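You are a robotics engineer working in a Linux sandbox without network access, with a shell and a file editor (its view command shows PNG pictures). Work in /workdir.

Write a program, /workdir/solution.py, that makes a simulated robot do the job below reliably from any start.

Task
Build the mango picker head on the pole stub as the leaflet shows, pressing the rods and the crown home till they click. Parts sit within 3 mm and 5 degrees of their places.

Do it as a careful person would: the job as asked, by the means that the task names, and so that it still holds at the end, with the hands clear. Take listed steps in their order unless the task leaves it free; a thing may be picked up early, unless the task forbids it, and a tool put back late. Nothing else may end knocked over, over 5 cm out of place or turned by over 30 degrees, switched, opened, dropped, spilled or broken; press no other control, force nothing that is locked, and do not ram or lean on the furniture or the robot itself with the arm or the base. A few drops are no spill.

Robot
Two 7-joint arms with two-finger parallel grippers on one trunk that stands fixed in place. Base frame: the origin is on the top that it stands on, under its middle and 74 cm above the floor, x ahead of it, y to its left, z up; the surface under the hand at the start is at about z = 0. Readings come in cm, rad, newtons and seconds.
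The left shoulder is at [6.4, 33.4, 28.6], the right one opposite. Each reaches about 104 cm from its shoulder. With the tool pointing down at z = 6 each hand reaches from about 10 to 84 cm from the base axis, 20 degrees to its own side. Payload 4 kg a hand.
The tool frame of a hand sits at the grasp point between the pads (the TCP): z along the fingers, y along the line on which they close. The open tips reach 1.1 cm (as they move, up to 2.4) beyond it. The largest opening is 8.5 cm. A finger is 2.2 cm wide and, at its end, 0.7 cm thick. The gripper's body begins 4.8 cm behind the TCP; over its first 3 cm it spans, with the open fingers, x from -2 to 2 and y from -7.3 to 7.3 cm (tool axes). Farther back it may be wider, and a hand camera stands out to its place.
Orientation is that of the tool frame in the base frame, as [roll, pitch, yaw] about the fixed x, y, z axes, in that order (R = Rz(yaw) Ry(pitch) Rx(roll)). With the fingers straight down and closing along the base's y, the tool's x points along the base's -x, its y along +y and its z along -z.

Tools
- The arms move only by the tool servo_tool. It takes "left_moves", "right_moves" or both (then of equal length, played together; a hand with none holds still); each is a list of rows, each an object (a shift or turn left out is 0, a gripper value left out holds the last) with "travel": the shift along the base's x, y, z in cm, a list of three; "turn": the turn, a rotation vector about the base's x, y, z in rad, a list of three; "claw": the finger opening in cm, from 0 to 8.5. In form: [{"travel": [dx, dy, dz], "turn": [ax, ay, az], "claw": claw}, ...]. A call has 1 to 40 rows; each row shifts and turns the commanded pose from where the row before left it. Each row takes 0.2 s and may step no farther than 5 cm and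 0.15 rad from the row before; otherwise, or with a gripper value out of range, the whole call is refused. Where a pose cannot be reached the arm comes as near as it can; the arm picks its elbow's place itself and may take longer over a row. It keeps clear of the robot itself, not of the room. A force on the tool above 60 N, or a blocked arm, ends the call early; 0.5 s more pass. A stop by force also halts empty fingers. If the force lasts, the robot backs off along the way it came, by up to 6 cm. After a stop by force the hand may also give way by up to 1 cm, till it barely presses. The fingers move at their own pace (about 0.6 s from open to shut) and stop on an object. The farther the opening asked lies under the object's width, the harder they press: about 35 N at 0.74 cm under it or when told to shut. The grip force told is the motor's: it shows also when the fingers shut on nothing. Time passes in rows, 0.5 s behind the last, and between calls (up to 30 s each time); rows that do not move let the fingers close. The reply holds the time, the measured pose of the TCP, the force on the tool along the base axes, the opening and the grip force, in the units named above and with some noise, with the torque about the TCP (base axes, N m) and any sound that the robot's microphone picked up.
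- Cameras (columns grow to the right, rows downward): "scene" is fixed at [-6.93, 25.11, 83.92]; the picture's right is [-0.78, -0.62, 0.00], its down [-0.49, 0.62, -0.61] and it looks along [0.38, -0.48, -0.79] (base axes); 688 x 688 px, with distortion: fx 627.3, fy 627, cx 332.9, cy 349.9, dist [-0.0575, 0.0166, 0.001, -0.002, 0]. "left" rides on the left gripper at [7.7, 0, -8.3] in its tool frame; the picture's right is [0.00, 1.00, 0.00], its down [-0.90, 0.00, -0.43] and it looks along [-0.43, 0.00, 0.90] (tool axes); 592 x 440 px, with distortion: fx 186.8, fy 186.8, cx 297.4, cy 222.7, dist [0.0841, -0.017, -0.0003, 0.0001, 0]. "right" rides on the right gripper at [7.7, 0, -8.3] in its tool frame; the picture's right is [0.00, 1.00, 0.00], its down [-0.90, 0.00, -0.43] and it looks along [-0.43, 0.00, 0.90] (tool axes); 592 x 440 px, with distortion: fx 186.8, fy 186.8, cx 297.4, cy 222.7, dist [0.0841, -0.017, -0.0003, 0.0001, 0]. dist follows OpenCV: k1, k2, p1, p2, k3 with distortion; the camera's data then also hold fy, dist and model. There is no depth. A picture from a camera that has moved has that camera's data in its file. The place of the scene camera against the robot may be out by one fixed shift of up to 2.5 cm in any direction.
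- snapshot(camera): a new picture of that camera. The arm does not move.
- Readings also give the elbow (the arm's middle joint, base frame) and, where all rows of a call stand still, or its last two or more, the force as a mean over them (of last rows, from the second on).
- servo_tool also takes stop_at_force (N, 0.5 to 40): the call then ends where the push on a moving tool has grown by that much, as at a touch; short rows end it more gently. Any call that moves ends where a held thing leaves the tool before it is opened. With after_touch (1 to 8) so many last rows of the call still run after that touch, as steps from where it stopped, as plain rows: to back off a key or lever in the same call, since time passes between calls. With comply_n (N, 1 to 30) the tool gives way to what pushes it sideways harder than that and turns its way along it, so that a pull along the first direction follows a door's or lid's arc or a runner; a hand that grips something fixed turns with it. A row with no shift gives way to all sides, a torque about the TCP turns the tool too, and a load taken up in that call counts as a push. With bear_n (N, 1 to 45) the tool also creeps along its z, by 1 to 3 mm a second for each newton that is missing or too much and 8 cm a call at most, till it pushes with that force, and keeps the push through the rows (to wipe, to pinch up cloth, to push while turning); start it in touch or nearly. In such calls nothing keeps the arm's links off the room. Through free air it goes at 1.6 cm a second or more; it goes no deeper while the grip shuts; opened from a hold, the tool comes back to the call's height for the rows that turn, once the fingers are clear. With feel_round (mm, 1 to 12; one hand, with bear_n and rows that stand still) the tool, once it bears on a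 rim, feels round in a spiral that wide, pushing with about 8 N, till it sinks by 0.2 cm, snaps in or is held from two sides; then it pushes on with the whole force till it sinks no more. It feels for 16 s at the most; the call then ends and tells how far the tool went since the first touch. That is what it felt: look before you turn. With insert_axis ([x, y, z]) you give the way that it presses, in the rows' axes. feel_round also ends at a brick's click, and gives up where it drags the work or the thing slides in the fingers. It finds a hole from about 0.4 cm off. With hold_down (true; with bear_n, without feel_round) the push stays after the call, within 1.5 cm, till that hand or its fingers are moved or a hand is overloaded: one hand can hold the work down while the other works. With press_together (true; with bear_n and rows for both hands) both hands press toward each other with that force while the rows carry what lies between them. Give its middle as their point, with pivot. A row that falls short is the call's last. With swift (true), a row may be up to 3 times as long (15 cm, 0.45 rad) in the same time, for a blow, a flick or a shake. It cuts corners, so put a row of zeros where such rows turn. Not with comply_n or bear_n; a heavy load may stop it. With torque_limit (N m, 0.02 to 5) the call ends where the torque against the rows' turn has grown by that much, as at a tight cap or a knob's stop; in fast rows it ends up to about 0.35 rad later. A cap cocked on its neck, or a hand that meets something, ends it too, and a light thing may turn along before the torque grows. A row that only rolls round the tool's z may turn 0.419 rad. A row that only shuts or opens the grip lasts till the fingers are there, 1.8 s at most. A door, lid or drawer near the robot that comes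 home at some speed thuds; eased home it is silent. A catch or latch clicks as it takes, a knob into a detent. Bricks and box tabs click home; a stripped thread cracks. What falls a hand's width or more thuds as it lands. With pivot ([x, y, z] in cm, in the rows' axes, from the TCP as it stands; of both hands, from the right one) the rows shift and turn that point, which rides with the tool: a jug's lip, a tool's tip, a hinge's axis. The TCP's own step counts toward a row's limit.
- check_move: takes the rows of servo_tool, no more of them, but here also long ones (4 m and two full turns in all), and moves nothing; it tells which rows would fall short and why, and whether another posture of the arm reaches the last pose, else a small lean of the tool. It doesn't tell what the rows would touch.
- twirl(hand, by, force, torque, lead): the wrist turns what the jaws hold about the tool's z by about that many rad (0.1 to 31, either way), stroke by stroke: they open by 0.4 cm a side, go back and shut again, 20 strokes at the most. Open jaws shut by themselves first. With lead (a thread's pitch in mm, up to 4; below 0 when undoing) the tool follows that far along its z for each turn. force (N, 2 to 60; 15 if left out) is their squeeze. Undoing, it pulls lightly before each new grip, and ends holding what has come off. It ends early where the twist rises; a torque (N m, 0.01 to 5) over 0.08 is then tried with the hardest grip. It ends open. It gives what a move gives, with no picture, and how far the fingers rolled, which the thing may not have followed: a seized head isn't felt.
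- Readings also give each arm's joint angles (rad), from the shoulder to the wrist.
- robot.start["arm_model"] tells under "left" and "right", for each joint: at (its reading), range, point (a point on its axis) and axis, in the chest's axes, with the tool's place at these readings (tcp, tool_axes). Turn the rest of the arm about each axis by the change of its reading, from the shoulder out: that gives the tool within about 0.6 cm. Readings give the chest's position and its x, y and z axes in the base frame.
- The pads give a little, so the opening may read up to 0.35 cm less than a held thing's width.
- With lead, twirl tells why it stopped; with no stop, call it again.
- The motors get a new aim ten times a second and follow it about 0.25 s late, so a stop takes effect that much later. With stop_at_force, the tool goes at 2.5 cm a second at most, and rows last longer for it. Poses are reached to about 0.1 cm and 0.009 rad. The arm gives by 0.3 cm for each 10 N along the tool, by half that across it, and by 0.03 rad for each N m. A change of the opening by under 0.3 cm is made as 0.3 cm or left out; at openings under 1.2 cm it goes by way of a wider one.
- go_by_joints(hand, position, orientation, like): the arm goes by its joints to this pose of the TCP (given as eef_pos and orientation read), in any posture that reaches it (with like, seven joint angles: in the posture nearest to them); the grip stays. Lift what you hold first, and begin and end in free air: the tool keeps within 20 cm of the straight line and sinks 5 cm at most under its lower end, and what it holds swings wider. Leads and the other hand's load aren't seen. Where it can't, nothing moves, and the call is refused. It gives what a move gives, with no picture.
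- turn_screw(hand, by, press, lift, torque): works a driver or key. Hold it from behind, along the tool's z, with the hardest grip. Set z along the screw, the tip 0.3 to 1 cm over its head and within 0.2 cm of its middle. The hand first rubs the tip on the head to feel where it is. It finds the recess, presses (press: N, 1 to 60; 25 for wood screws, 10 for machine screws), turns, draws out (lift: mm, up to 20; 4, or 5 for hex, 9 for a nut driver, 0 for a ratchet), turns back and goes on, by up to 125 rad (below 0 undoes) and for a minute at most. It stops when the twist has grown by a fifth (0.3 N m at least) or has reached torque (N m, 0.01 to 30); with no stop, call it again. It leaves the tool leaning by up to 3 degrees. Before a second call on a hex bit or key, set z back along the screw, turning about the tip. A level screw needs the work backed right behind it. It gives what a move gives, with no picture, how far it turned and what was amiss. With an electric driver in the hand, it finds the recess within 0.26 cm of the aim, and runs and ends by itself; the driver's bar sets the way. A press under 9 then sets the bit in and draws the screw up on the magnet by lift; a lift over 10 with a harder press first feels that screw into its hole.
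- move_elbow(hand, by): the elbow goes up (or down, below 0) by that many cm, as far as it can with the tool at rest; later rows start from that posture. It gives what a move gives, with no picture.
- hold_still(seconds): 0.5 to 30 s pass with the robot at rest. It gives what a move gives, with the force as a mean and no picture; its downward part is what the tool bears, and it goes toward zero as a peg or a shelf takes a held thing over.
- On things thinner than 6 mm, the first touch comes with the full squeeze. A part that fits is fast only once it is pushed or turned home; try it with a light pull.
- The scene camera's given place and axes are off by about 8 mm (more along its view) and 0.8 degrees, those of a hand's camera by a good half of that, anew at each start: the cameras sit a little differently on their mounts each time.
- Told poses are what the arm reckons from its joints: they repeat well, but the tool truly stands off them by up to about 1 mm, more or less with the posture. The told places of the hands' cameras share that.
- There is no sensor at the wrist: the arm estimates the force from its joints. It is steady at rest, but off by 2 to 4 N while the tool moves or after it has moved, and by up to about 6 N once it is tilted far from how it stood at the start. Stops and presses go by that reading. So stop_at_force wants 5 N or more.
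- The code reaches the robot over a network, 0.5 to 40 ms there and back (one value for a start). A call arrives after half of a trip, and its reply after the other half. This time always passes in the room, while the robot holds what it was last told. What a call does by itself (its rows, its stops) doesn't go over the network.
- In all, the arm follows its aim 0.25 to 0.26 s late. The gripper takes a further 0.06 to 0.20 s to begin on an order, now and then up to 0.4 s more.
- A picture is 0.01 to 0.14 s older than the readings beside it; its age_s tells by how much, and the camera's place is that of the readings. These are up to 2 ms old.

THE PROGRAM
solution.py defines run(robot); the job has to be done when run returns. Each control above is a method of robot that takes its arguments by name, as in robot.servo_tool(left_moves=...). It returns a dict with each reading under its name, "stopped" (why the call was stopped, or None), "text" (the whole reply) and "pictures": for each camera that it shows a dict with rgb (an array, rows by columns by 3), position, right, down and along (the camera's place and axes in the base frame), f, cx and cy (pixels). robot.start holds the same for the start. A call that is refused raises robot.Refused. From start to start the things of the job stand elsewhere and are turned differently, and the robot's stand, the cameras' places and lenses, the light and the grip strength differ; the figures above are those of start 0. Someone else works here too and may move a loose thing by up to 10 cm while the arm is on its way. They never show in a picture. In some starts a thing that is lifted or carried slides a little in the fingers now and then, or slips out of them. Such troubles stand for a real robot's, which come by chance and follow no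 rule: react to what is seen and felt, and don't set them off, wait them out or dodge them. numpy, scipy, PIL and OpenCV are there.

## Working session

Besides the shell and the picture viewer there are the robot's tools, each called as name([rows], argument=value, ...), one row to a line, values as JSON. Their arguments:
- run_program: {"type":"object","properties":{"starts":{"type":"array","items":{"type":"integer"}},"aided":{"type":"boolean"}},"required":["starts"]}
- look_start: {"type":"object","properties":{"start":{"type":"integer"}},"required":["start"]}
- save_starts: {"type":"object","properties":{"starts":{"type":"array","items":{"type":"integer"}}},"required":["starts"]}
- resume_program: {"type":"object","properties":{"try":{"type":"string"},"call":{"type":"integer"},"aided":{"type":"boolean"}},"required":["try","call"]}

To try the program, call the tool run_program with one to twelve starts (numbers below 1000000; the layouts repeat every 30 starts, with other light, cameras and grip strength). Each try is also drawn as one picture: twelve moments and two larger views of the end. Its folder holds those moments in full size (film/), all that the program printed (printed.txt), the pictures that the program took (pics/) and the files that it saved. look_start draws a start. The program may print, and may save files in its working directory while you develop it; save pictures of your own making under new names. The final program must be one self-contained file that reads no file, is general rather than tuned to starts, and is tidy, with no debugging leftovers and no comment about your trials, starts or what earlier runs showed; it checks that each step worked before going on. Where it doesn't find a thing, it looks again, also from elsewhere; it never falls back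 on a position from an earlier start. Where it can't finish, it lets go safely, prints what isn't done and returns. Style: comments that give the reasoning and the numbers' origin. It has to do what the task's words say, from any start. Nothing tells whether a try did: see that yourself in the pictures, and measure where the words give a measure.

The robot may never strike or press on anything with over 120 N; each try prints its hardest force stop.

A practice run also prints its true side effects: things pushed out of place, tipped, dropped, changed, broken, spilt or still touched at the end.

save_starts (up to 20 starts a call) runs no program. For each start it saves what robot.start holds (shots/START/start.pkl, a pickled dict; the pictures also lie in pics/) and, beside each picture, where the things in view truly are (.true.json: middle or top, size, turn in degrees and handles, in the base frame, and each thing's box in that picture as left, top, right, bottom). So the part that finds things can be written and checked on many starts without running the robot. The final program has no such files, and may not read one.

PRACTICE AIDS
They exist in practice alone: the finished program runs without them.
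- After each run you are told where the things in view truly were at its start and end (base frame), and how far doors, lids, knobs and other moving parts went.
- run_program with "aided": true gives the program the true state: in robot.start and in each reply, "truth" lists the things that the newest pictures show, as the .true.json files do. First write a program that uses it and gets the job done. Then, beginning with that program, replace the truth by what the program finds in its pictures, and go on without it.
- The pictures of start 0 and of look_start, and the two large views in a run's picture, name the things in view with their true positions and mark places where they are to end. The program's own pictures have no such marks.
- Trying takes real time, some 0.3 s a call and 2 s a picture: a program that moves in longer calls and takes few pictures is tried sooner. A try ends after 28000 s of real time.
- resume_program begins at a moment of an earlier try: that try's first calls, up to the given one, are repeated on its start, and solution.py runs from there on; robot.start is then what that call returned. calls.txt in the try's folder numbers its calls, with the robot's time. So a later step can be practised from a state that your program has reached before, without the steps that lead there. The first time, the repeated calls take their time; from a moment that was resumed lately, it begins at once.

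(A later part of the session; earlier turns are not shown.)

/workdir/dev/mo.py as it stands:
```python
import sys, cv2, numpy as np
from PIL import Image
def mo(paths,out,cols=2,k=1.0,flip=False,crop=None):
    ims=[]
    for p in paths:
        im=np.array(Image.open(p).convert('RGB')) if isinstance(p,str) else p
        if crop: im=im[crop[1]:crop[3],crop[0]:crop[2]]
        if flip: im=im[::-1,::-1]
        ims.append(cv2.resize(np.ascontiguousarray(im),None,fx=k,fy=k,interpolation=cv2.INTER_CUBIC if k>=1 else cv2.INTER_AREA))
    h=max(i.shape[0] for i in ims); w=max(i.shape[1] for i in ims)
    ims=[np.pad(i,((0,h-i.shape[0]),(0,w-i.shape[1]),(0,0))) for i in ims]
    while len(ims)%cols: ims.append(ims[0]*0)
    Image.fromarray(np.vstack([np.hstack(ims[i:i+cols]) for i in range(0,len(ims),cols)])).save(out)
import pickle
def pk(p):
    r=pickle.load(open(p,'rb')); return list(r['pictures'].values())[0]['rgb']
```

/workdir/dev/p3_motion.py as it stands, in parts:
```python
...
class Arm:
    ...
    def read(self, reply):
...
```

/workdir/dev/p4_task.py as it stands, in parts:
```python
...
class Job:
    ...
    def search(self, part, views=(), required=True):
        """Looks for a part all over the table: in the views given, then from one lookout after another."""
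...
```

run_program(starts=[2,3,6,7,8,9,10,11,12,13,14,15], aided=true)

```text
start 2: the program ran to its end; ended at 419 s after 241 calls; force stops 0; side effects: none; picture: runs/013_start2/film.png
truly, at the start (base frame, cm): picker hub middle [15.1, -10.3, 3.0], turned -21.0 degrees; fruit cushion middle [23.3, 3.6, 1.6], turned -50.0 degrees; basket rod middle [30.0, -22.2, 6.3], turned -77.0 degrees; basket rod middle [31.2, -27.1, 6.3], turned -77.0 degrees; basket rod middle [32.3, -32.0, 6.3], turned -77.0 degrees; basket rod middle [35.4, -21.0, 6.3], turned -77.0 degrees; basket rod middle [36.5, -25.9, 6.3], turned -77.0 degrees; basket rod middle [37.7, -30.7, 6.3], turned -77.0 degrees; finger crown middle [31.7, 27.1, 3.5], turned 158.0 degrees; leaflet middle [58.9, -0.7, 13.3], turned -85.0 degrees; rod block middle [33.9, -26.5, 1.7], turned -77.0 degrees
truly, at the end (base frame, cm): picker hub middle [24.0, -10.0, 8.0], turned 30.0 degrees; fruit cushion middle [24.0, -10.0, 10.6], turned -49.0 degrees; basket rod middle [28.1, -7.6, 14.5], turned -163.0 degrees; basket rod middle [23.9, -14.8, 14.5], turned -31.0 degrees; basket rod middle [19.8, -7.6, 14.5], turned 30.0 degrees; basket rod middle [28.1, -12.4, 14.5], turned -45.0 degrees; basket rod middle [19.8, -12.4, 14.5], turned 45.0 degrees; basket rod middle [24.0, -5.2, 14.5], turned -74.0 degrees; finger crown middle [24.0, -10.0, 22.3], turned 150.0 degrees; rod block middle [33.9, -26.5, 1.7], turned -77.0 degrees; leaflet middle [58.9, -0.7, 13.3], turned -85.0 degrees
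calls 241 pics 47 cpu 14

start 3: the program ran to its end; ended at 404 s after 232 calls; force stops 0; side effects: none; picture: runs/013_start3/film.png
truly, at the start (base frame, cm): picker hub middle [32.6, 11.2, 3.0], turned 100.0 degrees; fruit cushion middle [44.0, 28.2, 1.6], turned -103.0 degrees; basket rod middle [10.0, -4.2, 6.3], turned -82.0 degrees; basket rod middle [10.7, -9.1, 6.3], turned -82.0 degrees; basket rod middle [11.4, -14.1, 6.3], turned -82.0 degrees; basket rod middle [15.5, -3.5, 6.3], turned -82.0 degrees; basket rod middle [16.2, -8.4, 6.3], turned -82.0 degrees; basket rod middle [16.8, -13.4, 6.3], turned -82.0 degrees; finger crown middle [23.5, 36.2, 3.5], turned 111.0 degrees; leaflet middle [55.0, -5.6, 13.3], turned -96.0 degrees; rod block middle [13.4, -8.8, 1.7], turned -82.0 degrees
truly, at the end (base frame, cm): picker hub middle [24.0, 0.0, 8.0], turned 89.0 degrees; fruit cushion middle [24.0, 0.0, 10.6], turned -151.0 degrees; basket rod middle [28.2, 2.3, 14.5], turned -90.0 degrees; basket rod middle [23.9, -4.8, 14.5], turned -48.0 degrees; basket rod middle [19.9, 2.5, 14.5], turned -151.0 degrees; basket rod middle [28.1, -2.5, 14.5], turned -76.0 degrees; basket rod middle [19.8, -2.3, 14.5], turned -71.0 degrees; basket rod middle [24.1, 4.8, 14.5], turned -90.0 degrees; finger crown middle [24.0, 0.0, 22.3], turned 89.0 degrees; leaflet middle [55.0, -5.6, 13.3], turned -96.0 degrees; rod block middle [13.4, -8.8, 1.7], turned -83.0 degrees
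calls 232 pics 47 cpu 16

start 6: the program ran to its end; ended at 359 s after 237 calls; force stops 0; side effects: none; picture: runs/013_start6/film.png
truly, at the start (base frame, cm): picker hub middle [39.3, 14.4, 3.0], turned -64.0 degrees; fruit cushion middle [45.4, -2.8, 1.6], turned 160.0 degrees; basket rod middle [28.5, -11.6, 6.3], turned -79.0 degrees; basket rod middle [29.5, -16.6, 6.3], turned -79.0 degrees; basket rod middle [30.4, -21.5, 6.3], turned -79.0 degrees; basket rod middle [33.9, -10.6, 6.3], turned -79.0 degrees; basket rod middle [34.9, -15.5, 6.3], turned -79.0 degrees; basket rod middle [35.8, -20.4, 6.3], turned -79.0 degrees; finger crown middle [45.0, 34.0, 3.5], turned -87.0 degrees; rod block middle [32.2, -16.0, 1.7], turned -79.0 degrees; leaflet middle [67.1, 7.3, 13.3], turned -81.0 degrees
truly, at the end (base frame, cm): picker hub middle [34.0, 0.0, 8.0], turned -90.0 degrees; fruit cushion middle [33.9, 0.0, 10.6], turned 132.0 degrees; basket rod middle [38.1, 2.4, 14.5], turned -138.0 degrees; basket rod middle [33.9, -4.8, 14.5], turned -52.0 degrees; basket rod middle [29.8, 2.4, 14.5], turned -161.0 degrees; basket rod middle [38.1, -2.4, 14.5], turned -30.0 degrees; basket rod middle [29.8, -2.4, 14.5], turned -46.0 degrees; basket rod middle [34.0, 4.8, 14.5], turned -75.0 degrees; finger crown middle [34.0, 0.0, 22.3], turned -90.0 degrees; leaflet middle [67.1, 7.3, 13.3], turned -81.0 degrees
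calls 237 pics 47 cpu 14

start 7: the program ran to its end; ended at 380 s after 238 calls; force stops 0; side effects: none; picture: runs/013_start7/film.png
truly, at the start (base frame, cm): picker hub middle [17.7, -2.7, 3.0], turned 154.0 degrees; fruit cushion middle [42.3, 1.0, 1.6], turned -96.0 degrees; basket rod middle [38.4, -7.6, 6.3], turned -103.0 degrees; basket rod middle [37.3, -12.5, 6.3], turned -103.0 degrees; basket rod middle [36.2, -17.3, 6.3], turned -103.0 degrees; basket rod middle [43.8, -8.8, 6.3], turned -103.0 degrees; basket rod middle [42.7, -13.7, 6.3], turned -103.0 degrees; basket rod middle [41.6, -18.6, 6.3], turned -103.0 degrees; finger crown middle [30.1, 20.6, 3.5], turned 72.0 degrees; leaflet middle [66.7, 0.5, 13.3], turned -89.0 degrees; rod block middle [40.0, -13.1, 1.7], turned -103.0 degrees
truly, at the end (base frame, cm): picker hub middle [34.0, 5.0, 8.0], turned 150.0 degrees; fruit cushion middle [34.0, 5.0, 10.6], turned -80.0 degrees; basket rod middle [38.1, 7.4, 14.5], turned 164.0 degrees; basket rod middle [34.0, 0.2, 14.5], turned -30.0 degrees; basket rod middle [29.8, 7.4, 14.5], turned -158.0 degrees; basket rod middle [38.1, 2.6, 14.5], turned -46.0 degrees; basket rod middle [29.8, 2.6, 14.5], turned -46.0 degrees; basket rod middle [34.0, 9.8, 14.5], turned -105.0 degrees; finger crown middle [34.0, 5.0, 22.3], turned 90.0 degrees; rod block middle [39.9, -13.2, 1.7], turned -103.0 degrees
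calls 238 pics 47 cpu 16

start 8: the program ran to its end; ended at 396 s after 245 calls; force stops 0; side effects: none; picture: runs/013_start8/film.png
truly, at the start (base frame, cm): picker hub middle [5.0, 15.2, 3.0], turned -158.0 degrees; fruit cushion middle [17.1, 0.0, 1.6], turned 110.0 degrees; basket rod middle [30.7, -9.5, 6.3], turned -90.0 degrees; basket rod middle [30.7, -14.5, 6.3], turned -90.0 degrees; basket rod middle [30.7, -19.5, 6.3], turned -90.0 degrees; basket rod middle [36.2, -9.5, 6.3], turned -90.0 degrees; basket rod middle [36.2, -14.5, 6.3], turned -90.0 degrees; basket rod middle [36.2, -19.5, 6.3], turned -90.0 degrees; finger crown middle [29.9, 29.4, 3.5], turned 85.0 degrees; rod block middle [33.5, -14.5, 1.7], turned -90.0 degrees; leaflet middle [62.7, -1.1, 13.3], turned -81.0 degrees
truly, at the end (base frame, cm): picker hub middle [29.0, 5.0, 8.0], turned -150.0 degrees; fruit cushion middle [29.0, 5.0, 10.6], turned 110.0 degrees; basket rod middle [33.1, 7.4, 14.5], turned -1.0 degrees; basket rod middle [29.0, 0.2, 14.5], turned -30.0 degrees; basket rod middle [24.8, 7.4, 14.5], turned 30.0 degrees; basket rod middle [33.1, 2.6, 14.5], turned -75.0 degrees; basket rod middle [24.8, 2.6, 14.5], turned 45.0 degrees; basket rod middle [28.9, 9.8, 14.5], turned -89.0 degrees; finger crown middle [29.0, 5.0, 22.3], turned 90.0 degrees; rod block middle [33.4, -14.5, 1.7], turned -90.0 degrees; leaflet middle [62.7, -1.1, 13.3], turned -81.0 degrees
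calls 245 pics 47 cpu 15

start 9: the program ran to its end; ended at 384 s after 241 calls; force stops 0; side effects: none; picture: runs/013_start9/film.png
truly, at the start (base frame, cm): picker hub middle [34.2, 20.0, 3.0], turned -139.0 degrees; fruit cushion middle [20.9, 1.7, 1.6], turned -75.0 degrees; basket rod middle [29.2, -23.7, 6.3], turned -126.0 degrees; basket rod middle [26.3, -27.8, 6.3], turned -126.0 degrees; basket rod middle [23.4, -31.9, 6.3], turned -126.0 degrees; basket rod middle [33.7, -26.9, 6.3], turned -126.0 degrees; basket rod middle [30.7, -31.0, 6.3], turned -126.0 degrees; basket rod middle [27.8, -35.1, 6.3], turned -126.0 degrees; finger crown middle [48.3, -6.9, 3.5], turned -70.0 degrees; leaflet middle [66.8, 1.2, 13.3], turned -88.0 degrees; rod block middle [28.5, -29.4, 1.7], turned -126.0 degrees
truly, at the end (base frame, cm): picker hub middle [34.0, -5.0, 8.0], turned -150.0 degrees; fruit cushion middle [34.0, -5.0, 10.6], turned -74.0 degrees; basket rod middle [38.1, -2.6, 14.5], turned 150.0 degrees; basket rod middle [34.0, -9.8, 14.5], turned -30.0 degrees; basket rod middle [29.8, -2.6, 14.5], turned -138.0 degrees; basket rod middle [38.1, -7.4, 14.5], turned -59.0 degrees; basket rod middle [29.8, -7.4, 14.5], turned 135.0 degrees; basket rod middle [34.0, -0.2, 14.5], turned -119.0 degrees; finger crown middle [34.0, -5.0, 22.3], turned -90.0 degrees
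calls 241 pics 47 cpu 15

start 10: the program ran to its end; ended at 415 s after 248 calls; force stops 0; side effects: none; picture: runs/013_start10/film.png
truly, at the start (base frame, cm): picker hub middle [22.3, 13.7, 3.0], turned -156.0 degrees; fruit cushion middle [48.4, 17.5, 1.6], turned -141.0 degrees; basket rod middle [16.0, -13.3, 6.3], turned -63.0 degrees; basket rod middle [18.3, -17.8, 6.3], turned -63.0 degrees; basket rod middle [20.5, -22.2, 6.3], turned -63.0 degrees; basket rod middle [20.9, -10.8, 6.3], turned -63.0 degrees; basket rod middle [23.2, -15.3, 6.3], turned -63.0 degrees; basket rod middle [25.4, -19.7, 6.3], turned -63.0 degrees; finger crown middle [34.6, 32.3, 3.5], turned 168.0 degrees; leaflet middle [54.0, -11.5, 13.3], turned -78.0 degrees; rod block middle [20.7, -16.5, 1.7], turned -63.0 degrees
truly, at the end (base frame, cm): picker hub middle [29.0, -5.0, 8.0], turned -150.0 degrees; fruit cushion middle [29.0, -5.0, 10.6], turned -157.0 degrees; basket rod middle [33.2, -2.6, 14.5], turned -104.0 degrees; basket rod middle [29.0, -9.8, 14.5], turned -31.0 degrees; basket rod middle [24.9, -2.6, 14.5], turned -152.0 degrees; basket rod middle [33.2, -7.4, 14.5], turned -14.0 degrees; basket rod middle [24.8, -7.4, 14.5], turned -46.0 degrees; basket rod middle [29.0, -0.2, 14.5], turned -59.0 degrees; finger crown middle [29.0, -5.0, 22.3], turned 90.0 degrees
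calls 248 pics 47 cpu 15

start 11: the program ran to its end; ended at 396 s after 239 calls; force stops 0; side effects: picker crown is still touched; picture: runs/013_start11/film.png
truly, at the start (base frame, cm): picker hub middle [22.1, -7.4, 3.0], turned 75.0 degrees; fruit cushion middle [50.4, 11.7, 1.6], turned 112.0 degrees; basket rod middle [21.2, -30.9, 6.3], turned -86.0 degrees; basket rod middle [21.6, -35.9, 6.3], turned -86.0 degrees; basket rod middle [22.0, -40.9, 6.3], turned -86.0 degrees; basket rod middle [26.7, -30.5, 6.3], turned -86.0 degrees; basket rod middle [27.1, -35.5, 6.3], turned -86.0 degrees; basket rod middle [27.4, -40.5, 6.3], turned -86.0 degrees; finger crown middle [35.4, 14.3, 3.5], turned 83.0 degrees; leaflet middle [65.8, -21.2, 13.3], turned -106.0 degrees; rod block middle [24.3, -35.7, 1.7], turned -86.0 degrees
truly, at the end (base frame, cm): picker hub middle [34.0, -15.1, 8.1], turned 90.0 degrees; fruit cushion middle [33.9, -15.1, 10.6], turned 82.0 degrees; basket rod middle [38.1, -12.9, 14.7], turned -89.0 degrees; basket rod middle [33.9, -20.1, 14.4], turned -30.0 degrees; basket rod middle [29.7, -12.9, 14.6], turned -15.0 degrees; basket rod middle [38.1, -17.7, 14.5], turned -45.0 degrees; basket rod middle [29.8, -17.7, 14.4], turned -75.0 degrees; basket rod middle [33.9, -10.5, 14.7], turned -79.0 degrees; finger crown middle [34.4, -8.7, 20.4], turned 99.0 degrees; rod block middle [24.3, -35.7, 1.7], turned -86.0 degrees; leaflet middle [65.8, -21.2, 13.3], turned -106.0 degrees
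!! TROUBLE in set_in: the crown is not in the fingers as it was taken
Not done: the crown is not in the fingers as it was taken
calls 239 pics 47 cpu 15

start 12: the program ran to its end; ended at 409 s after 248 calls; force stops 0; side effects: none; picture: runs/013_start12/film.png
truly, at the start (base frame, cm): picker hub middle [24.6, 2.4, 3.0], turned -24.0 degrees; fruit cushion middle [22.5, 19.3, 1.6], turned 53.0 degrees; basket rod middle [27.5, -12.1, 6.3], turned -91.0 degrees; basket rod middle [27.4, -17.1, 6.3], turned -91.0 degrees; basket rod middle [27.3, -22.1, 6.3], turned -91.0 degrees; basket rod middle [33.0, -12.2, 6.3], turned -91.0 degrees; basket rod middle [32.9, -17.2, 6.3], turned -91.0 degrees; basket rod middle [32.8, -22.2, 6.3], turned -91.0 degrees; finger crown middle [41.4, 35.0, 3.5], turned -145.0 degrees; rod block middle [30.2, -17.1, 1.7], turned -91.0 degrees; leaflet middle [64.7, -8.3, 13.3], turned -97.0 degrees
truly, at the end (base frame, cm): picker hub middle [34.0, 0.0, 8.0], turned -30.0 degrees; fruit cushion middle [33.9, 0.0, 10.6], turned 68.0 degrees; basket rod middle [38.1, 2.4, 14.5], turned -150.0 degrees; basket rod middle [34.0, -4.8, 14.5], turned -40.0 degrees; basket rod middle [29.8, 2.4, 14.5], turned -151.0 degrees; basket rod middle [38.1, -2.4, 14.5], turned -29.0 degrees; basket rod middle [29.8, -2.4, 14.5], turned -46.0 degrees; basket rod middle [34.0, 4.8, 14.5], turned -90.0 degrees; finger crown middle [34.0, 0.0, 22.3], turned -150.0 degrees
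calls 248 pics 47 cpu 14

start 13: the program ran to its end; ended at 432 s after 247 calls; force stops 0; side effects: none; picture: runs/013_start13/film.png
truly, at the start (base frame, cm): picker hub middle [9.2, 16.4, 3.0], turned 14.0 degrees; fruit cushion middle [34.5, 6.0, 1.6], turned -74.0 degrees; basket rod middle [21.7, -16.4, 6.3], turned -98.0 degrees; basket rod middle [21.0, -21.3, 6.3], turned -98.0 degrees; basket rod middle [20.3, -26.3, 6.3], turned -98.0 degrees; basket rod middle [27.1, -17.1, 6.3], turned -98.0 degrees; basket rod middle [26.4, -22.1, 6.3], turned -98.0 degrees; basket rod middle [25.8, -27.0, 6.3], turned -98.0 degrees; finger crown middle [27.0, 26.8, 3.5], turned -175.0 degrees; leaflet middle [62.2, -10.3, 13.3], turned -85.0 degrees; rod block middle [23.7, -21.7, 1.7], turned -98.0 degrees
truly, at the end (base frame, cm): picker hub middle [29.0, -5.0, 8.0], turned 30.0 degrees; fruit cushion middle [29.0, -5.0, 10.6], turned -58.0 degrees; basket rod middle [33.1, -2.6, 14.5], turned -151.0 degrees; basket rod middle [28.9, -9.8, 14.5], turned -45.0 degrees; basket rod middle [24.8, -2.6, 14.5], turned 179.0 degrees; basket rod middle [33.1, -7.4, 14.5], turned -44.0 degrees; basket rod middle [24.8, -7.4, 14.5], turned -136.0 degrees; basket rod middle [29.0, -0.2, 14.5], turned -105.0 degrees; finger crown middle [29.0, -5.0, 22.3], turned -150.0 degrees; rod block middle [23.3, -21.9, 1.7], turned -99.0 degrees; leaflet middle [62.2, -10.3, 13.3], turned -85.0 degrees
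calls 247 pics 47 cpu 14

start 14: the program ran to its end; ended at 415 s after 252 calls; force stops 0; side effects: none; picture: runs/013_start14/film.png
truly, at the start (base frame, cm): picker hub middle [38.8, -0.5, 3.0], turned 21.0 degrees; fruit cushion middle [51.6, -19.2, 1.6], turned 75.0 degrees; basket rod middle [29.1, -25.8, 6.3], turned -91.0 degrees; basket rod middle [29.0, -30.8, 6.3], turned -91.0 degrees; basket rod middle [28.9, -35.8, 6.3], turned -91.0 degrees; basket rod middle [34.6, -25.9, 6.3], turned -91.0 degrees; basket rod middle [34.5, -30.9, 6.3], turned -91.0 degrees; basket rod middle [34.4, -35.9, 6.3], turned -91.0 degrees; finger crown middle [36.7, 26.5, 3.5], turned -1.0 degrees; rod block middle [31.8, -30.9, 1.7], turned -91.0 degrees; leaflet middle [68.5, -12.1, 13.3], turned -86.0 degrees
truly, at the end (base frame, cm): picker hub middle [34.0, -15.0, 8.0], turned 30.0 degrees; fruit cushion middle [34.0, -15.0, 10.6], turned 60.0 degrees; basket rod middle [38.1, -12.6, 14.5], turned -136.0 degrees; basket rod middle [33.9, -19.8, 14.5], turned -31.0 degrees; basket rod middle [29.8, -12.6, 14.5], turned 29.0 degrees; basket rod middle [38.1, -17.4, 14.5], turned -45.0 degrees; basket rod middle [29.8, -17.4, 14.5], turned -121.0 degrees; basket rod middle [34.0, -10.2, 14.5], turned -89.0 degrees; finger crown middle [34.0, -15.0, 22.3], turned -30.0 degrees
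calls 252 pics 49 cpu 15

start 15: the program ran to its end; ended at 393 s after 235 calls; force stops 0; side effects: none; picture: runs/013_start15/film.png
truly, at the start (base frame, cm): picker hub middle [13.7, 4.8, 3.0], turned 88.0 degrees; fruit cushion middle [42.3, 8.8, 1.6], turned -174.0 degrees; basket rod middle [39.7, -17.9, 6.3], turned -95.0 degrees; basket rod middle [39.3, -22.9, 6.3], turned -95.0 degrees; basket rod middle [38.8, -27.9, 6.3], turned -95.0 degrees; basket rod middle [45.2, -18.3, 6.3], turned -95.0 degrees; basket rod middle [44.7, -23.3, 6.3], turned -95.0 degrees; basket rod middle [44.3, -28.3, 6.3], turned -95.0 degrees; finger crown middle [18.7, 26.3, 3.5], turned 98.0 degrees; leaflet middle [62.6, 3.6, 13.3], turned -84.0 degrees; rod block middle [42.0, -23.1, 1.7], turned -95.0 degrees
truly, at the end (base frame, cm): picker hub middle [29.0, -5.0, 8.0], turned 150.0 degrees; fruit cushion middle [29.0, -5.1, 10.6], turned -159.0 degrees; basket rod middle [33.1, -2.6, 14.5], turned 180.0 degrees; basket rod middle [29.0, -9.8, 14.5], turned -32.0 degrees; basket rod middle [24.8, -2.6, 14.5], turned 30.0 degrees; basket rod middle [33.2, -7.4, 14.5], turned -75.0 degrees; basket rod middle [24.8, -7.4, 14.5], turned 45.0 degrees; basket rod middle [28.9, -0.2, 14.5], turned -90.0 degrees; finger crown middle [29.0, -5.0, 22.3], turned 90.0 degrees; rod block middle [42.0, -23.1, 1.7], turned -95.0 degrees
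calls 235 pics 47 cpu 15
```

```bash
cd /workdir; sed -n '/> take crown/,$p' runs/013_start11/log.txt | cut -c1-190; python3 -c "
import sys; sys.path.insert(0,'dev')
from mo import *
import glob
f=sorted(glob.glob('runs/013_start11/film/*.png')); p=sorted(glob.glob('runs/013_start11/pics/*.png'))
mo([p[-2],f[-1]],'dev/a.png',cols=2,k=1.2)"; for r in runs/013_*; do echo == $r; sed -n '/> fit_part hub/,$p' $r/log.txt | grep -E "find|STOP|feel_round|moved \[(-?[0-9.]+, ){0,2}-?(0\.[4-9]|[1-9])" | cut -c1-160; done
```

```text
> take crown  #227
> choose crown  #227
  chose left pitch 0.0
   #228 t377 l servo 1 {'claw': 2.4} p[38.04, -12.43, 24.87] F[-0.1, 1.4, -1.2] w2.41/0.0 el[28.8, 17.48, 60.3] q3 -0.69 q7 -0.23  
   #229 t381 l servo 18  p[35.93, 19.12, 11.83] F[-0.3, 1.3, -0.1] w2.41/0.0 el[26.09, 39.11, 65.02] q3 -0.94 q7 0.61  
  PIC 44 #230 left w 2.41 mount [-0.1225, 0.1395, -1.352, -0.0038, -0.0021, 0.0074] tool [35.93, 19.12, 11.83] [2.0846, -2.3421, 0.001]
  fit crown q0.55 [35.45, 14.42, 0.0] yaw 23.3 lean 0.0 moved [0.05, 0.0, 0.0] | err [0.05, 0.12, -0.05] dyaw 0.3 tilt 0 z [0.0, 6.9]
   #231 t382 l servo 1  p[35.96, 19.11, 11.87] F[-0.6, 1.2, -0.5] w2.41/0.0 el[26.09, 39.1, 65.09] q3 -0.94 q7 0.61  
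  PIC 45 #232 left w 2.41 mount [-0.1225, 0.1395, -1.352, -0.0038, -0.0021, 0.0074] tool [35.96, 19.11, 11.87] [2.0876, -2.3431, 0.0059]
  fit crown q0.57 [35.4, 14.39, 0.0] yaw 23.3 lean 0.0 moved [-0.05, -0.02, 0.0] | err [0.0, 0.09, -0.05] dyaw 0.3 tilt 0 z [0.0, 6.9]
   #233 t383 l servo 1  p[35.96, 19.1, 11.87] F[-0.6, 1.3, -0.6] w2.41/0.0 el[26.09, 39.1, 65.09] q3 -0.94 q7 0.61  
   #234 t388 l servo 24 {'stop_at_force': 8} p[35.9, 19.12, 4.6] F[1.1, 1.2, -0.9] w2.41/0.1 el[31.5, 35.79, 62.0] q3 -0.70 q7 0.41  
   #235 t389 l servo 1 {'claw': 0.0} p[35.97, 19.05, 4.59] F[0.4, 0.0, -0.6] w0.81/22.5 el[31.51, 35.71, 61.89] q3 -0.70 q7 0.41  
   #236 t390 l servo 2  p[35.92, 19.09, 6.54] F[-0.6, -1.2, -0.9] w0.81/22.9 el[30.1, 36.8, 62.9] q3 -0.77 q7 0.47  
> set_in  #236
   #237 t396 l servo 25  p[33.86, -10.24, 26.43] F[1.3, -0.6, -0.5] w0.76/22.3 el[28.21, 20.68, 62.21] q3 -0.86 q7 0.19  
  PIC 46 #238 left w 0.76 mount [-0.1225, 0.1395, -1.352, -0.0038, -0.0021, 0.0074] tool [33.86, -10.24, 26.43] [2.2277, -2.2016, 0.0116]
  fit crown q0.11 [33.83, -14.77, 21.49] yaw 30.3 lean 1.6 moved [-0.05, 0.2, -0.38] | err [-0.58, -6.16, 4.54] dyaw -9.7 tilt 56 z [13.1, 27.7]
!! TROUBLE in set_in: the crown is not in the fingers as it was taken
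Not done: the crown is not in the fingers as it was taken
  PIC 47 #239 left w 0.76 mount [-0.1225, 0.1395, -1.352, -0.0038, -0.0021, 0.0074] tool [33.86, -10.24, 26.43] [2.2277, -2.2016, 0.0116]
== runs/013_start10
== runs/013_start11
   #62 t130 l servo 23 {'stop_at_force': 14} p[33.84, -15.08, 13.63] F[0.2, 0.3, -2.4] w5.68/23.1 el[35.4, 15.4, 53.1] q3 -1.02 q7 1.02  STOP stopped in row 22 
== runs/013_start12
  fit cushion q0.65 [33.97, 0.02, 9.59] yaw 90.0 lean 0.1 moved [-0.05, -0.01, 0.41] | err [-0.13, 0.02, -0.06] dyaw -0.0 tilt 8 z [9.1, 13.2]
== runs/013_start13
   #65 t150 r servo 23 {'stop_at_force': 14} p[29.02, -4.96, 13.93] F[-1.5, -1.1, -0.9] w5.34/26.1 el[22.52, -26.31, 66.71] q3 -0.62 q7 -0.74  STOP stopped in r
   #66 t155 r servo 1 {'bear_n': 17, 'feel_round': 3} p[28.82, -4.95, 12.22] F[-0.7, -0.2, 0.3] w5.81/40.7 el[23.1, -25.41, 66.29] q3 -0.59 q7 -0.77 {'the right
== runs/013_start14
   #61 t126 l servo 23 {'stop_at_force': 14} p[33.87, -15.04, 13.89] F[-0.4, -0.8, 1.2] w5.36/25.7 el[35.01, 14.89, 53.11] q3 -1.00 q7 1.02  STOP stopped in row
== runs/013_start15
== runs/013_start2
== runs/013_start3
   #63 t131 l servo 23 {'stop_at_force': 14} p[23.88, -0.17, 13.68] F[-1.4, -0.6, -0.9] w5.72/39.0 el[31.6, 25.1, 61.1] q3 -1.15 q7 0.78  STOP stopped in row 16
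   #64 t149 l servo 1 {'bear_n': 17, 'feel_round': 3} p[23.98, -0.18, 12.03] F[-4.4, 4.9, 6.3] w5.8/38.5 el[31.79, 24.29, 60.72] q3 -1.09 q7 0.78 {'the left too
== runs/013_start6
  fit cushion q0.62 [34.1, -0.12, 13.49] yaw 90.0 lean 0.1 moved [0.16, -0.07, 0.67] | err [-0.0, -0.02, 0.14] dyaw 0.0 tilt 0 z [13.4, 16.5]
== runs/013_start7
== runs/013_start8
== runs/013_start9
   #62 t132 l servo 23 {'stop_at_force': 14} p[34.0, -5.01, 13.68] F[0.2, -2.1, -0.1] w5.64/27.2 el[31.5, 22.09, 60.2] q3 -0.84 q7 0.11  STOP stopped in row 20 
```

View /workdir/dev/a.png

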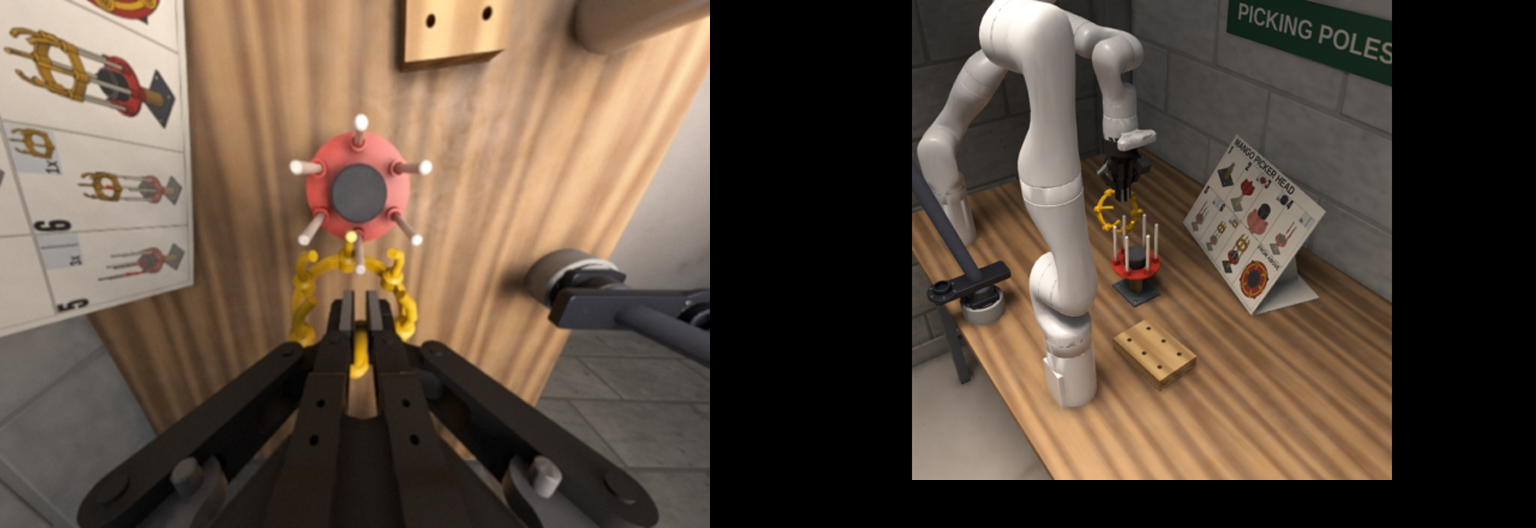

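```bash
cd /workdir && cat > dev/slides.py <<'EOF'
import re,sys,glob
for r in sorted(glob.glob(sys.argv[1]),key=lambda s:int(s.split('start')[1])):
    out=[];on=False
    L=open(r+'/log.txt').read().splitlines()
    g=max([float(m) for m in re.findall(r' w0\.[78]\d*/([\d.]+)',' '.join(L))] or [0])
    for l in L:
        if l.startswith('> set_in'): on=True
        elif on and l.startswith('  fit'):
            m=re.search(r'fit (\w+) q([\d.]+).*lean ([\d.]+) moved (\[.*?\])',l); mv=eval(m[4])
            out.append(f"{m[1][:2]} {max(abs(mv[0]),abs(mv[1])):.1f},{mv[2]:+.1f},{float(m[3]):.0f}"); on=False
    print(r[5:],f'g{g:.0f}',' | '.join(out))
EOF
python3 dev/slides.py 'runs/013_*'; grep -h "seat" runs/013_start{2,12,3}/log.txt | grep -v ">\|<" | tr '\n' ';' ; echo; sed -n '/> take cushion/,/> take rod/p' runs/013_start12/log.txt | cut -c1-140 | grep -v PIC | tail -28
```

```text
013_start2 g32 hu 0.1,+0.1,1 | cu 0.1,+0.1,0 | ro 0.1,+0.0,0 | ro 0.1,+0.2,0 | ro 0.0,+0.2,0 | ro 0.0,+0.1,0 | ro 0.1,+0.2,1 | ro 0.1,-0.1,0 | cr 0.1,+0.1,0
013_start3 g40 hu 0.1,+0.1,1 | cu 0.1,+0.0,0 | ro 0.2,+0.0,1 | ro 0.1,+0.1,0 | ro 0.0,+0.0,0 | ro 0.1,+0.1,0 | ro 0.0,+0.1,0 | ro 0.1,-0.0,0 | cr 0.0,+0.2,1
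013_start6 g33 hu 0.1,+0.2,1 | cu 0.2,+0.7,0 | ro 0.1,+0.0,1 | ro 0.1,+0.2,0 | ro 0.1,+0.0,0 | ro 0.0,+0.1,0 | ro 0.1,+0.0,0 | ro 0.1,-0.2,1 | cr 0.1,+0.1,0
013_start7 g24 hu 0.1,+0.0,1 | cu 0.1,+0.1,0 | ro 0.1,-0.0,0 | ro 0.1,+0.1,0 | ro 0.0,+0.1,1 | ro 0.2,+0.2,1 | ro 0.0,+0.3,1 | ro 0.2,-0.1,0 | cr 0.0,+0.2,0
013_start8 g24 hu 0.0,+0.2,0 | cu 0.0,+0.2,0 | ro 0.1,+0.1,0 | ro 0.1,+0.2,1 | ro 0.0,+0.3,0 | ro 0.1,+0.1,0 | ro 0.1,+0.3,0 | ro 0.1,+0.1,1 | cr 0.0,+0.2,0
013_start9 g29 hu 0.1,-0.0,1 | cu 0.1,-0.1,0 | ro 0.1,+0.1,0 | ro 0.1,+0.1,1 | ro 0.1,+0.1,1 | ro 0.1,-0.1,0 | ro 0.1,+0.1,1 | ro 0.1,+0.1,1 | cr 0.0,-0.0,0
013_start10 g26 hu 0.0,+0.1,0 | cu 0.1,+0.1,0 | ro 0.2,-0.1,1 | ro 0.1,+0.1,0 | ro 0.1,+0.1,0 | ro 0.1,-0.0,0 | ro 0.1,-0.1,0 | ro 0.2,+0.1,0 | cr 0.1,+0.2,0
013_start11 g24 hu 0.1,+0.1,1 | cu 0.1,-0.1,0 | ro 0.0,+0.3,0 | ro 0.1,-0.1,1 | ro 0.0,+0.0,0 | ro 0.1,-0.0,0 | ro 0.2,+0.1,0 | ro 0.1,-0.0,0 | cr 0.2,-0.4,2
013_start12 g22 hu 0.1,+0.1,0 | cu 0.1,+0.1,0 | ro 0.1,+0.0,0 | ro 0.1,+0.0,0 | ro 0.1,+0.1,0 | ro 0.1,+0.1,0 | ro 0.0,+0.3,1 | ro 0.1,-0.1,0 | cr 0.0,+0.1,1
013_start13 g41 hu 0.1,+0.2,1 | cu 0.1,+0.1,0 | ro 0.2,-0.0,0 | ro 0.1,-0.1,1 | ro 0.1,-0.1,0 | ro 0.1,+0.0,0 | ro 0.1,+0.2,1 | ro 0.2,-0.1,0 | cr 0.1,+0.2,1
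013_start14 g40 hu 0.1,+0.1,1 | cu 0.1,+0.0,0 | ro 0.1,+0.0,0 | ro 0.0,-0.1,0 | ro 0.0,+0.0,0 | ro 0.0,+0.1,0 | ro 0.1,+0.0,0 | ro 0.2,+0.1,1 | cr 0.2,-0.3,4
013_start15 g36 hu 0.0,+0.1,1 | cu 0.0,+0.1,0 | ro 0.0,-0.0,0 | ro 0.1,+0.2,0 | ro 0.1,-0.1,0 | ro 0.1,+0.1,1 | ro 0.1,-0.1,1 | ro 0.1,-0.1,1 | cr 0.1,+0.1,1
  seat [-0.    0.02  0.09] 0.4 0.74;  seat [-0.02  0.05 -0.06] 0.3 0.88;  seat [-0.01 -0.01 -0.01] 0.1 0.8;  seat [-0.01 -0.01 -0.04] 0.1 0.59;  seat [-0.02 -0.   -0.05] 0.2 0.62;  seat [ 0.   -0.02  0.01] 0.3 0.92;  seat [-0.   -0.02 -0.05] 0.1 0.86;  seat [ 0.02 -0.    0.02] 0.3 0.91;  seat [-0.01 -0.05  0.19] 0.3 0.64;  seat [-0.01  0.03  0.13] 0.2 0.76;  seat [-0.05 -0.01  0.41] 0.1 0.65;  seat [0.01 0.   0.01] 0.1 0.85;  seat [-0.02  0.    0.07] 0.2 0.92;  seat [-0.   -0.02  0.07] 0.1 0.9;  seat [-0.01 -0.03 -0.01] 0.0 0.89;  seat [ 0.   -0.01 -0.05] 0.4 0.89;  seat [ 0.03 -0.    0.03] 0.3 0.9;  seat [-0.04  0.    0.22] 0.2 0.73;  seat [0.05 0.   0.13] 0.1 0.68;  seat [ 0.11 -0.01 -0.1 ] 0.6 0.72;  seat [-0.01 -0.01 -0.01] 0.2 0.77;  seat [-0.03  0.    0.14] 0.3 0.83;  seat [-0.02 -0.03  0.06] 0.4 0.82;  seat [-0.01 -0.01 -0.03] 0.1 0.91;  seat [ 0.01 -0.01 -0.03] 0.0 0.78;  seat [-0.01 -0.02 -0.04] 0.3 0.85;  seat [-0.04  0.02  0.33] 0.1 0.78;
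   #67 t153 r servo 2  p[34.12, 0.08, 12.63] F[1.7, 0.7, 0.9] w5.73/21.6 el[26.69, -22.69, 63.69] q3 -0.55 q7 -0.70  
< press False
> let_go  #67
   #68 t154 r servo 1 {'claw': 7.0} p[34.08, 0.05, 12.61] F[-0.1, -0.4, -0.3] w7.04/0.1 el[26.89, -22.61, 63.61] q3 -0.55 q7 -0.70  
   #69 t155 r servo 3  p[34.14, 0.02, 16.9] F[0.0, -2.3, -0.1] w7.04/0.1 el[25.01, -24.28, 65.11] q3 -0.58 q7 -0.65  
> check_seat cushion  #69
  fit hub q0.62 [34.01, 0.02, 5.18] yaw 90.0 lean 0.1 moved [-0.04, -0.0, 0.18] | err [0.01, 0.02, 0.18] dyaw -0.0 tilt 0 z [5.0, 11.0]
  fit cushion q0.65 [33.97, 0.02, 9.59] yaw 90.0 lean 0.1 moved [-0.05, -0.01, 0.41] | err [-0.13, 0.02, -0.06] dyaw -0.0 tilt 8 z [9.1, 13.
  seat [-0.05 -0.01  0.41] 0.1 0.65
< check_seat 0.40905554928781207
> press_top cushion  #70
   #71 t157 r servo 1 {'claw': 0.0} p[34.14, 0.04, 16.87] F[-0.2, -2.4, 0.1] w0.0/18.0 el[24.99, -24.21, 65.1] q3 -0.58 q7 -0.65  
   #72 t158 r servo 3  p[34.06, 0.04, 15.43] F[1.0, -1.2, 1.4] w0.0/18.3 el[25.31, -23.8, 64.8] q3 -0.57 q7 -0.67  
> press   #72
   #73 t159 r servo 2  p[34.09, 0.03, 15.29] F[0.6, -1.5, 1.2] w0.0/17.5 el[25.41, -23.68, 64.78] q3 -0.57 q7 -0.67  
   #74 t160 r servo 2  p[34.07, 0.06, 15.06] F[0.1, -1.1, 0.4] w0.0/17.6 el[25.49, -23.58, 64.71] q3 -0.57 q7 -0.68  
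   #75 t161 r servo 2  p[34.08, 0.04, 14.79] F[0.8, -1.3, 0.7] w0.0/17.6 el[25.6, -23.49, 64.62] q3 -0.56 q7 -0.68  
   #76 t162 r servo 2  p[34.05, 0.03, 14.68] F[0.4, -0.5, 1.2] w0.0/17.6 el[25.7, -23.51, 64.51] q3 -0.56 q7 -0.68  
   #77 t162 r servo 2  p[34.11, 0.07, 14.53] F[-0.4, -1.3, 2.5] w0.0/12.0 el[25.69, -23.4, 64.53] q3 -0.56 q7 -0.68  
   #78 t163 r servo 2  p[34.1, 0.07, 14.52] F[-0.4, -2.1, 6.5] w0.0/12.7 el[25.59, -23.4, 64.61] q3 -0.56 q7 -0.68  
   #79 t164 r servo 2  p[34.1, 0.07, 14.52] F[-1.4, -3.6, 11.5] w0.0/12.1 el[25.59, -23.4, 64.51] q3 -0.56 q7 -0.68  
   #80 t165 r servo 2  p[34.11, 0.08, 14.52] F[-1.6, -4.6, 16.1] w0.0/11.9 el[25.59, -23.4, 64.51] q3 -0.56 q7 -0.68  
   #81 t166 r servo 2  p[34.08, 0.04, 14.53] F[-0.3, -1.9, 1.9] w0.0/11.9 el[25.7, -23.4, 64.49] q3 -0.56 q7 -0.68  
< press False
   #82 t167 r servo 2  p[34.06, 0.01, 16.53] F[0.2, -1.0, -0.7] w0.0/18.0 el[24.82, -24.1, 65.19] q3 -0.57 q7 -0.66  
< press_top False
> fit_part rod  #82
> take rod  #82
```

```bash
cd /workdir; ls; ls dev; wc -l dev/p*.py; cat dev/mk.sh
```

```text
dev
pics
runs
shots
solution.py
start0
a.png
b.png
base.py
col.py
crop.py
e1.py
e2.py
e3.py
e4.py
e5.py
e6.py
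fitdims.py
geo.py
lib.py
m_scene0.png
m_scene1.png
m_scene2.png
mast.py
mk.sh
mo.py
mont.py
p1_shapes.py
p2_vision.py
p3_motion.py
p4_task.py
p9_log.py
slides.py
t_cal.py
t_find.py
t_plan.py
t_rod.py
tri.py
truth.py
  363 dev/p1_shapes.py
  248 dev/p2_vision.py
  165 dev/p3_motion.py
  438 dev/p4_task.py
   75 dev/p9_log.py
 1289 total
#!/bin/bash
# mk.sh [final]
cd /workdir/dev
if [ "$1" = final ]; then cat p1_shapes.py p2_vision.py p3_motion.py p4_task.py > ../solution.py
else cat p1_shapes.py p2_vision.py p3_motion.py p4_task.py p9_log.py > ../solution.py; fi
python3 -c "exec(open('/workdir/solution.py').read())" && wc -l ../solution.py
```

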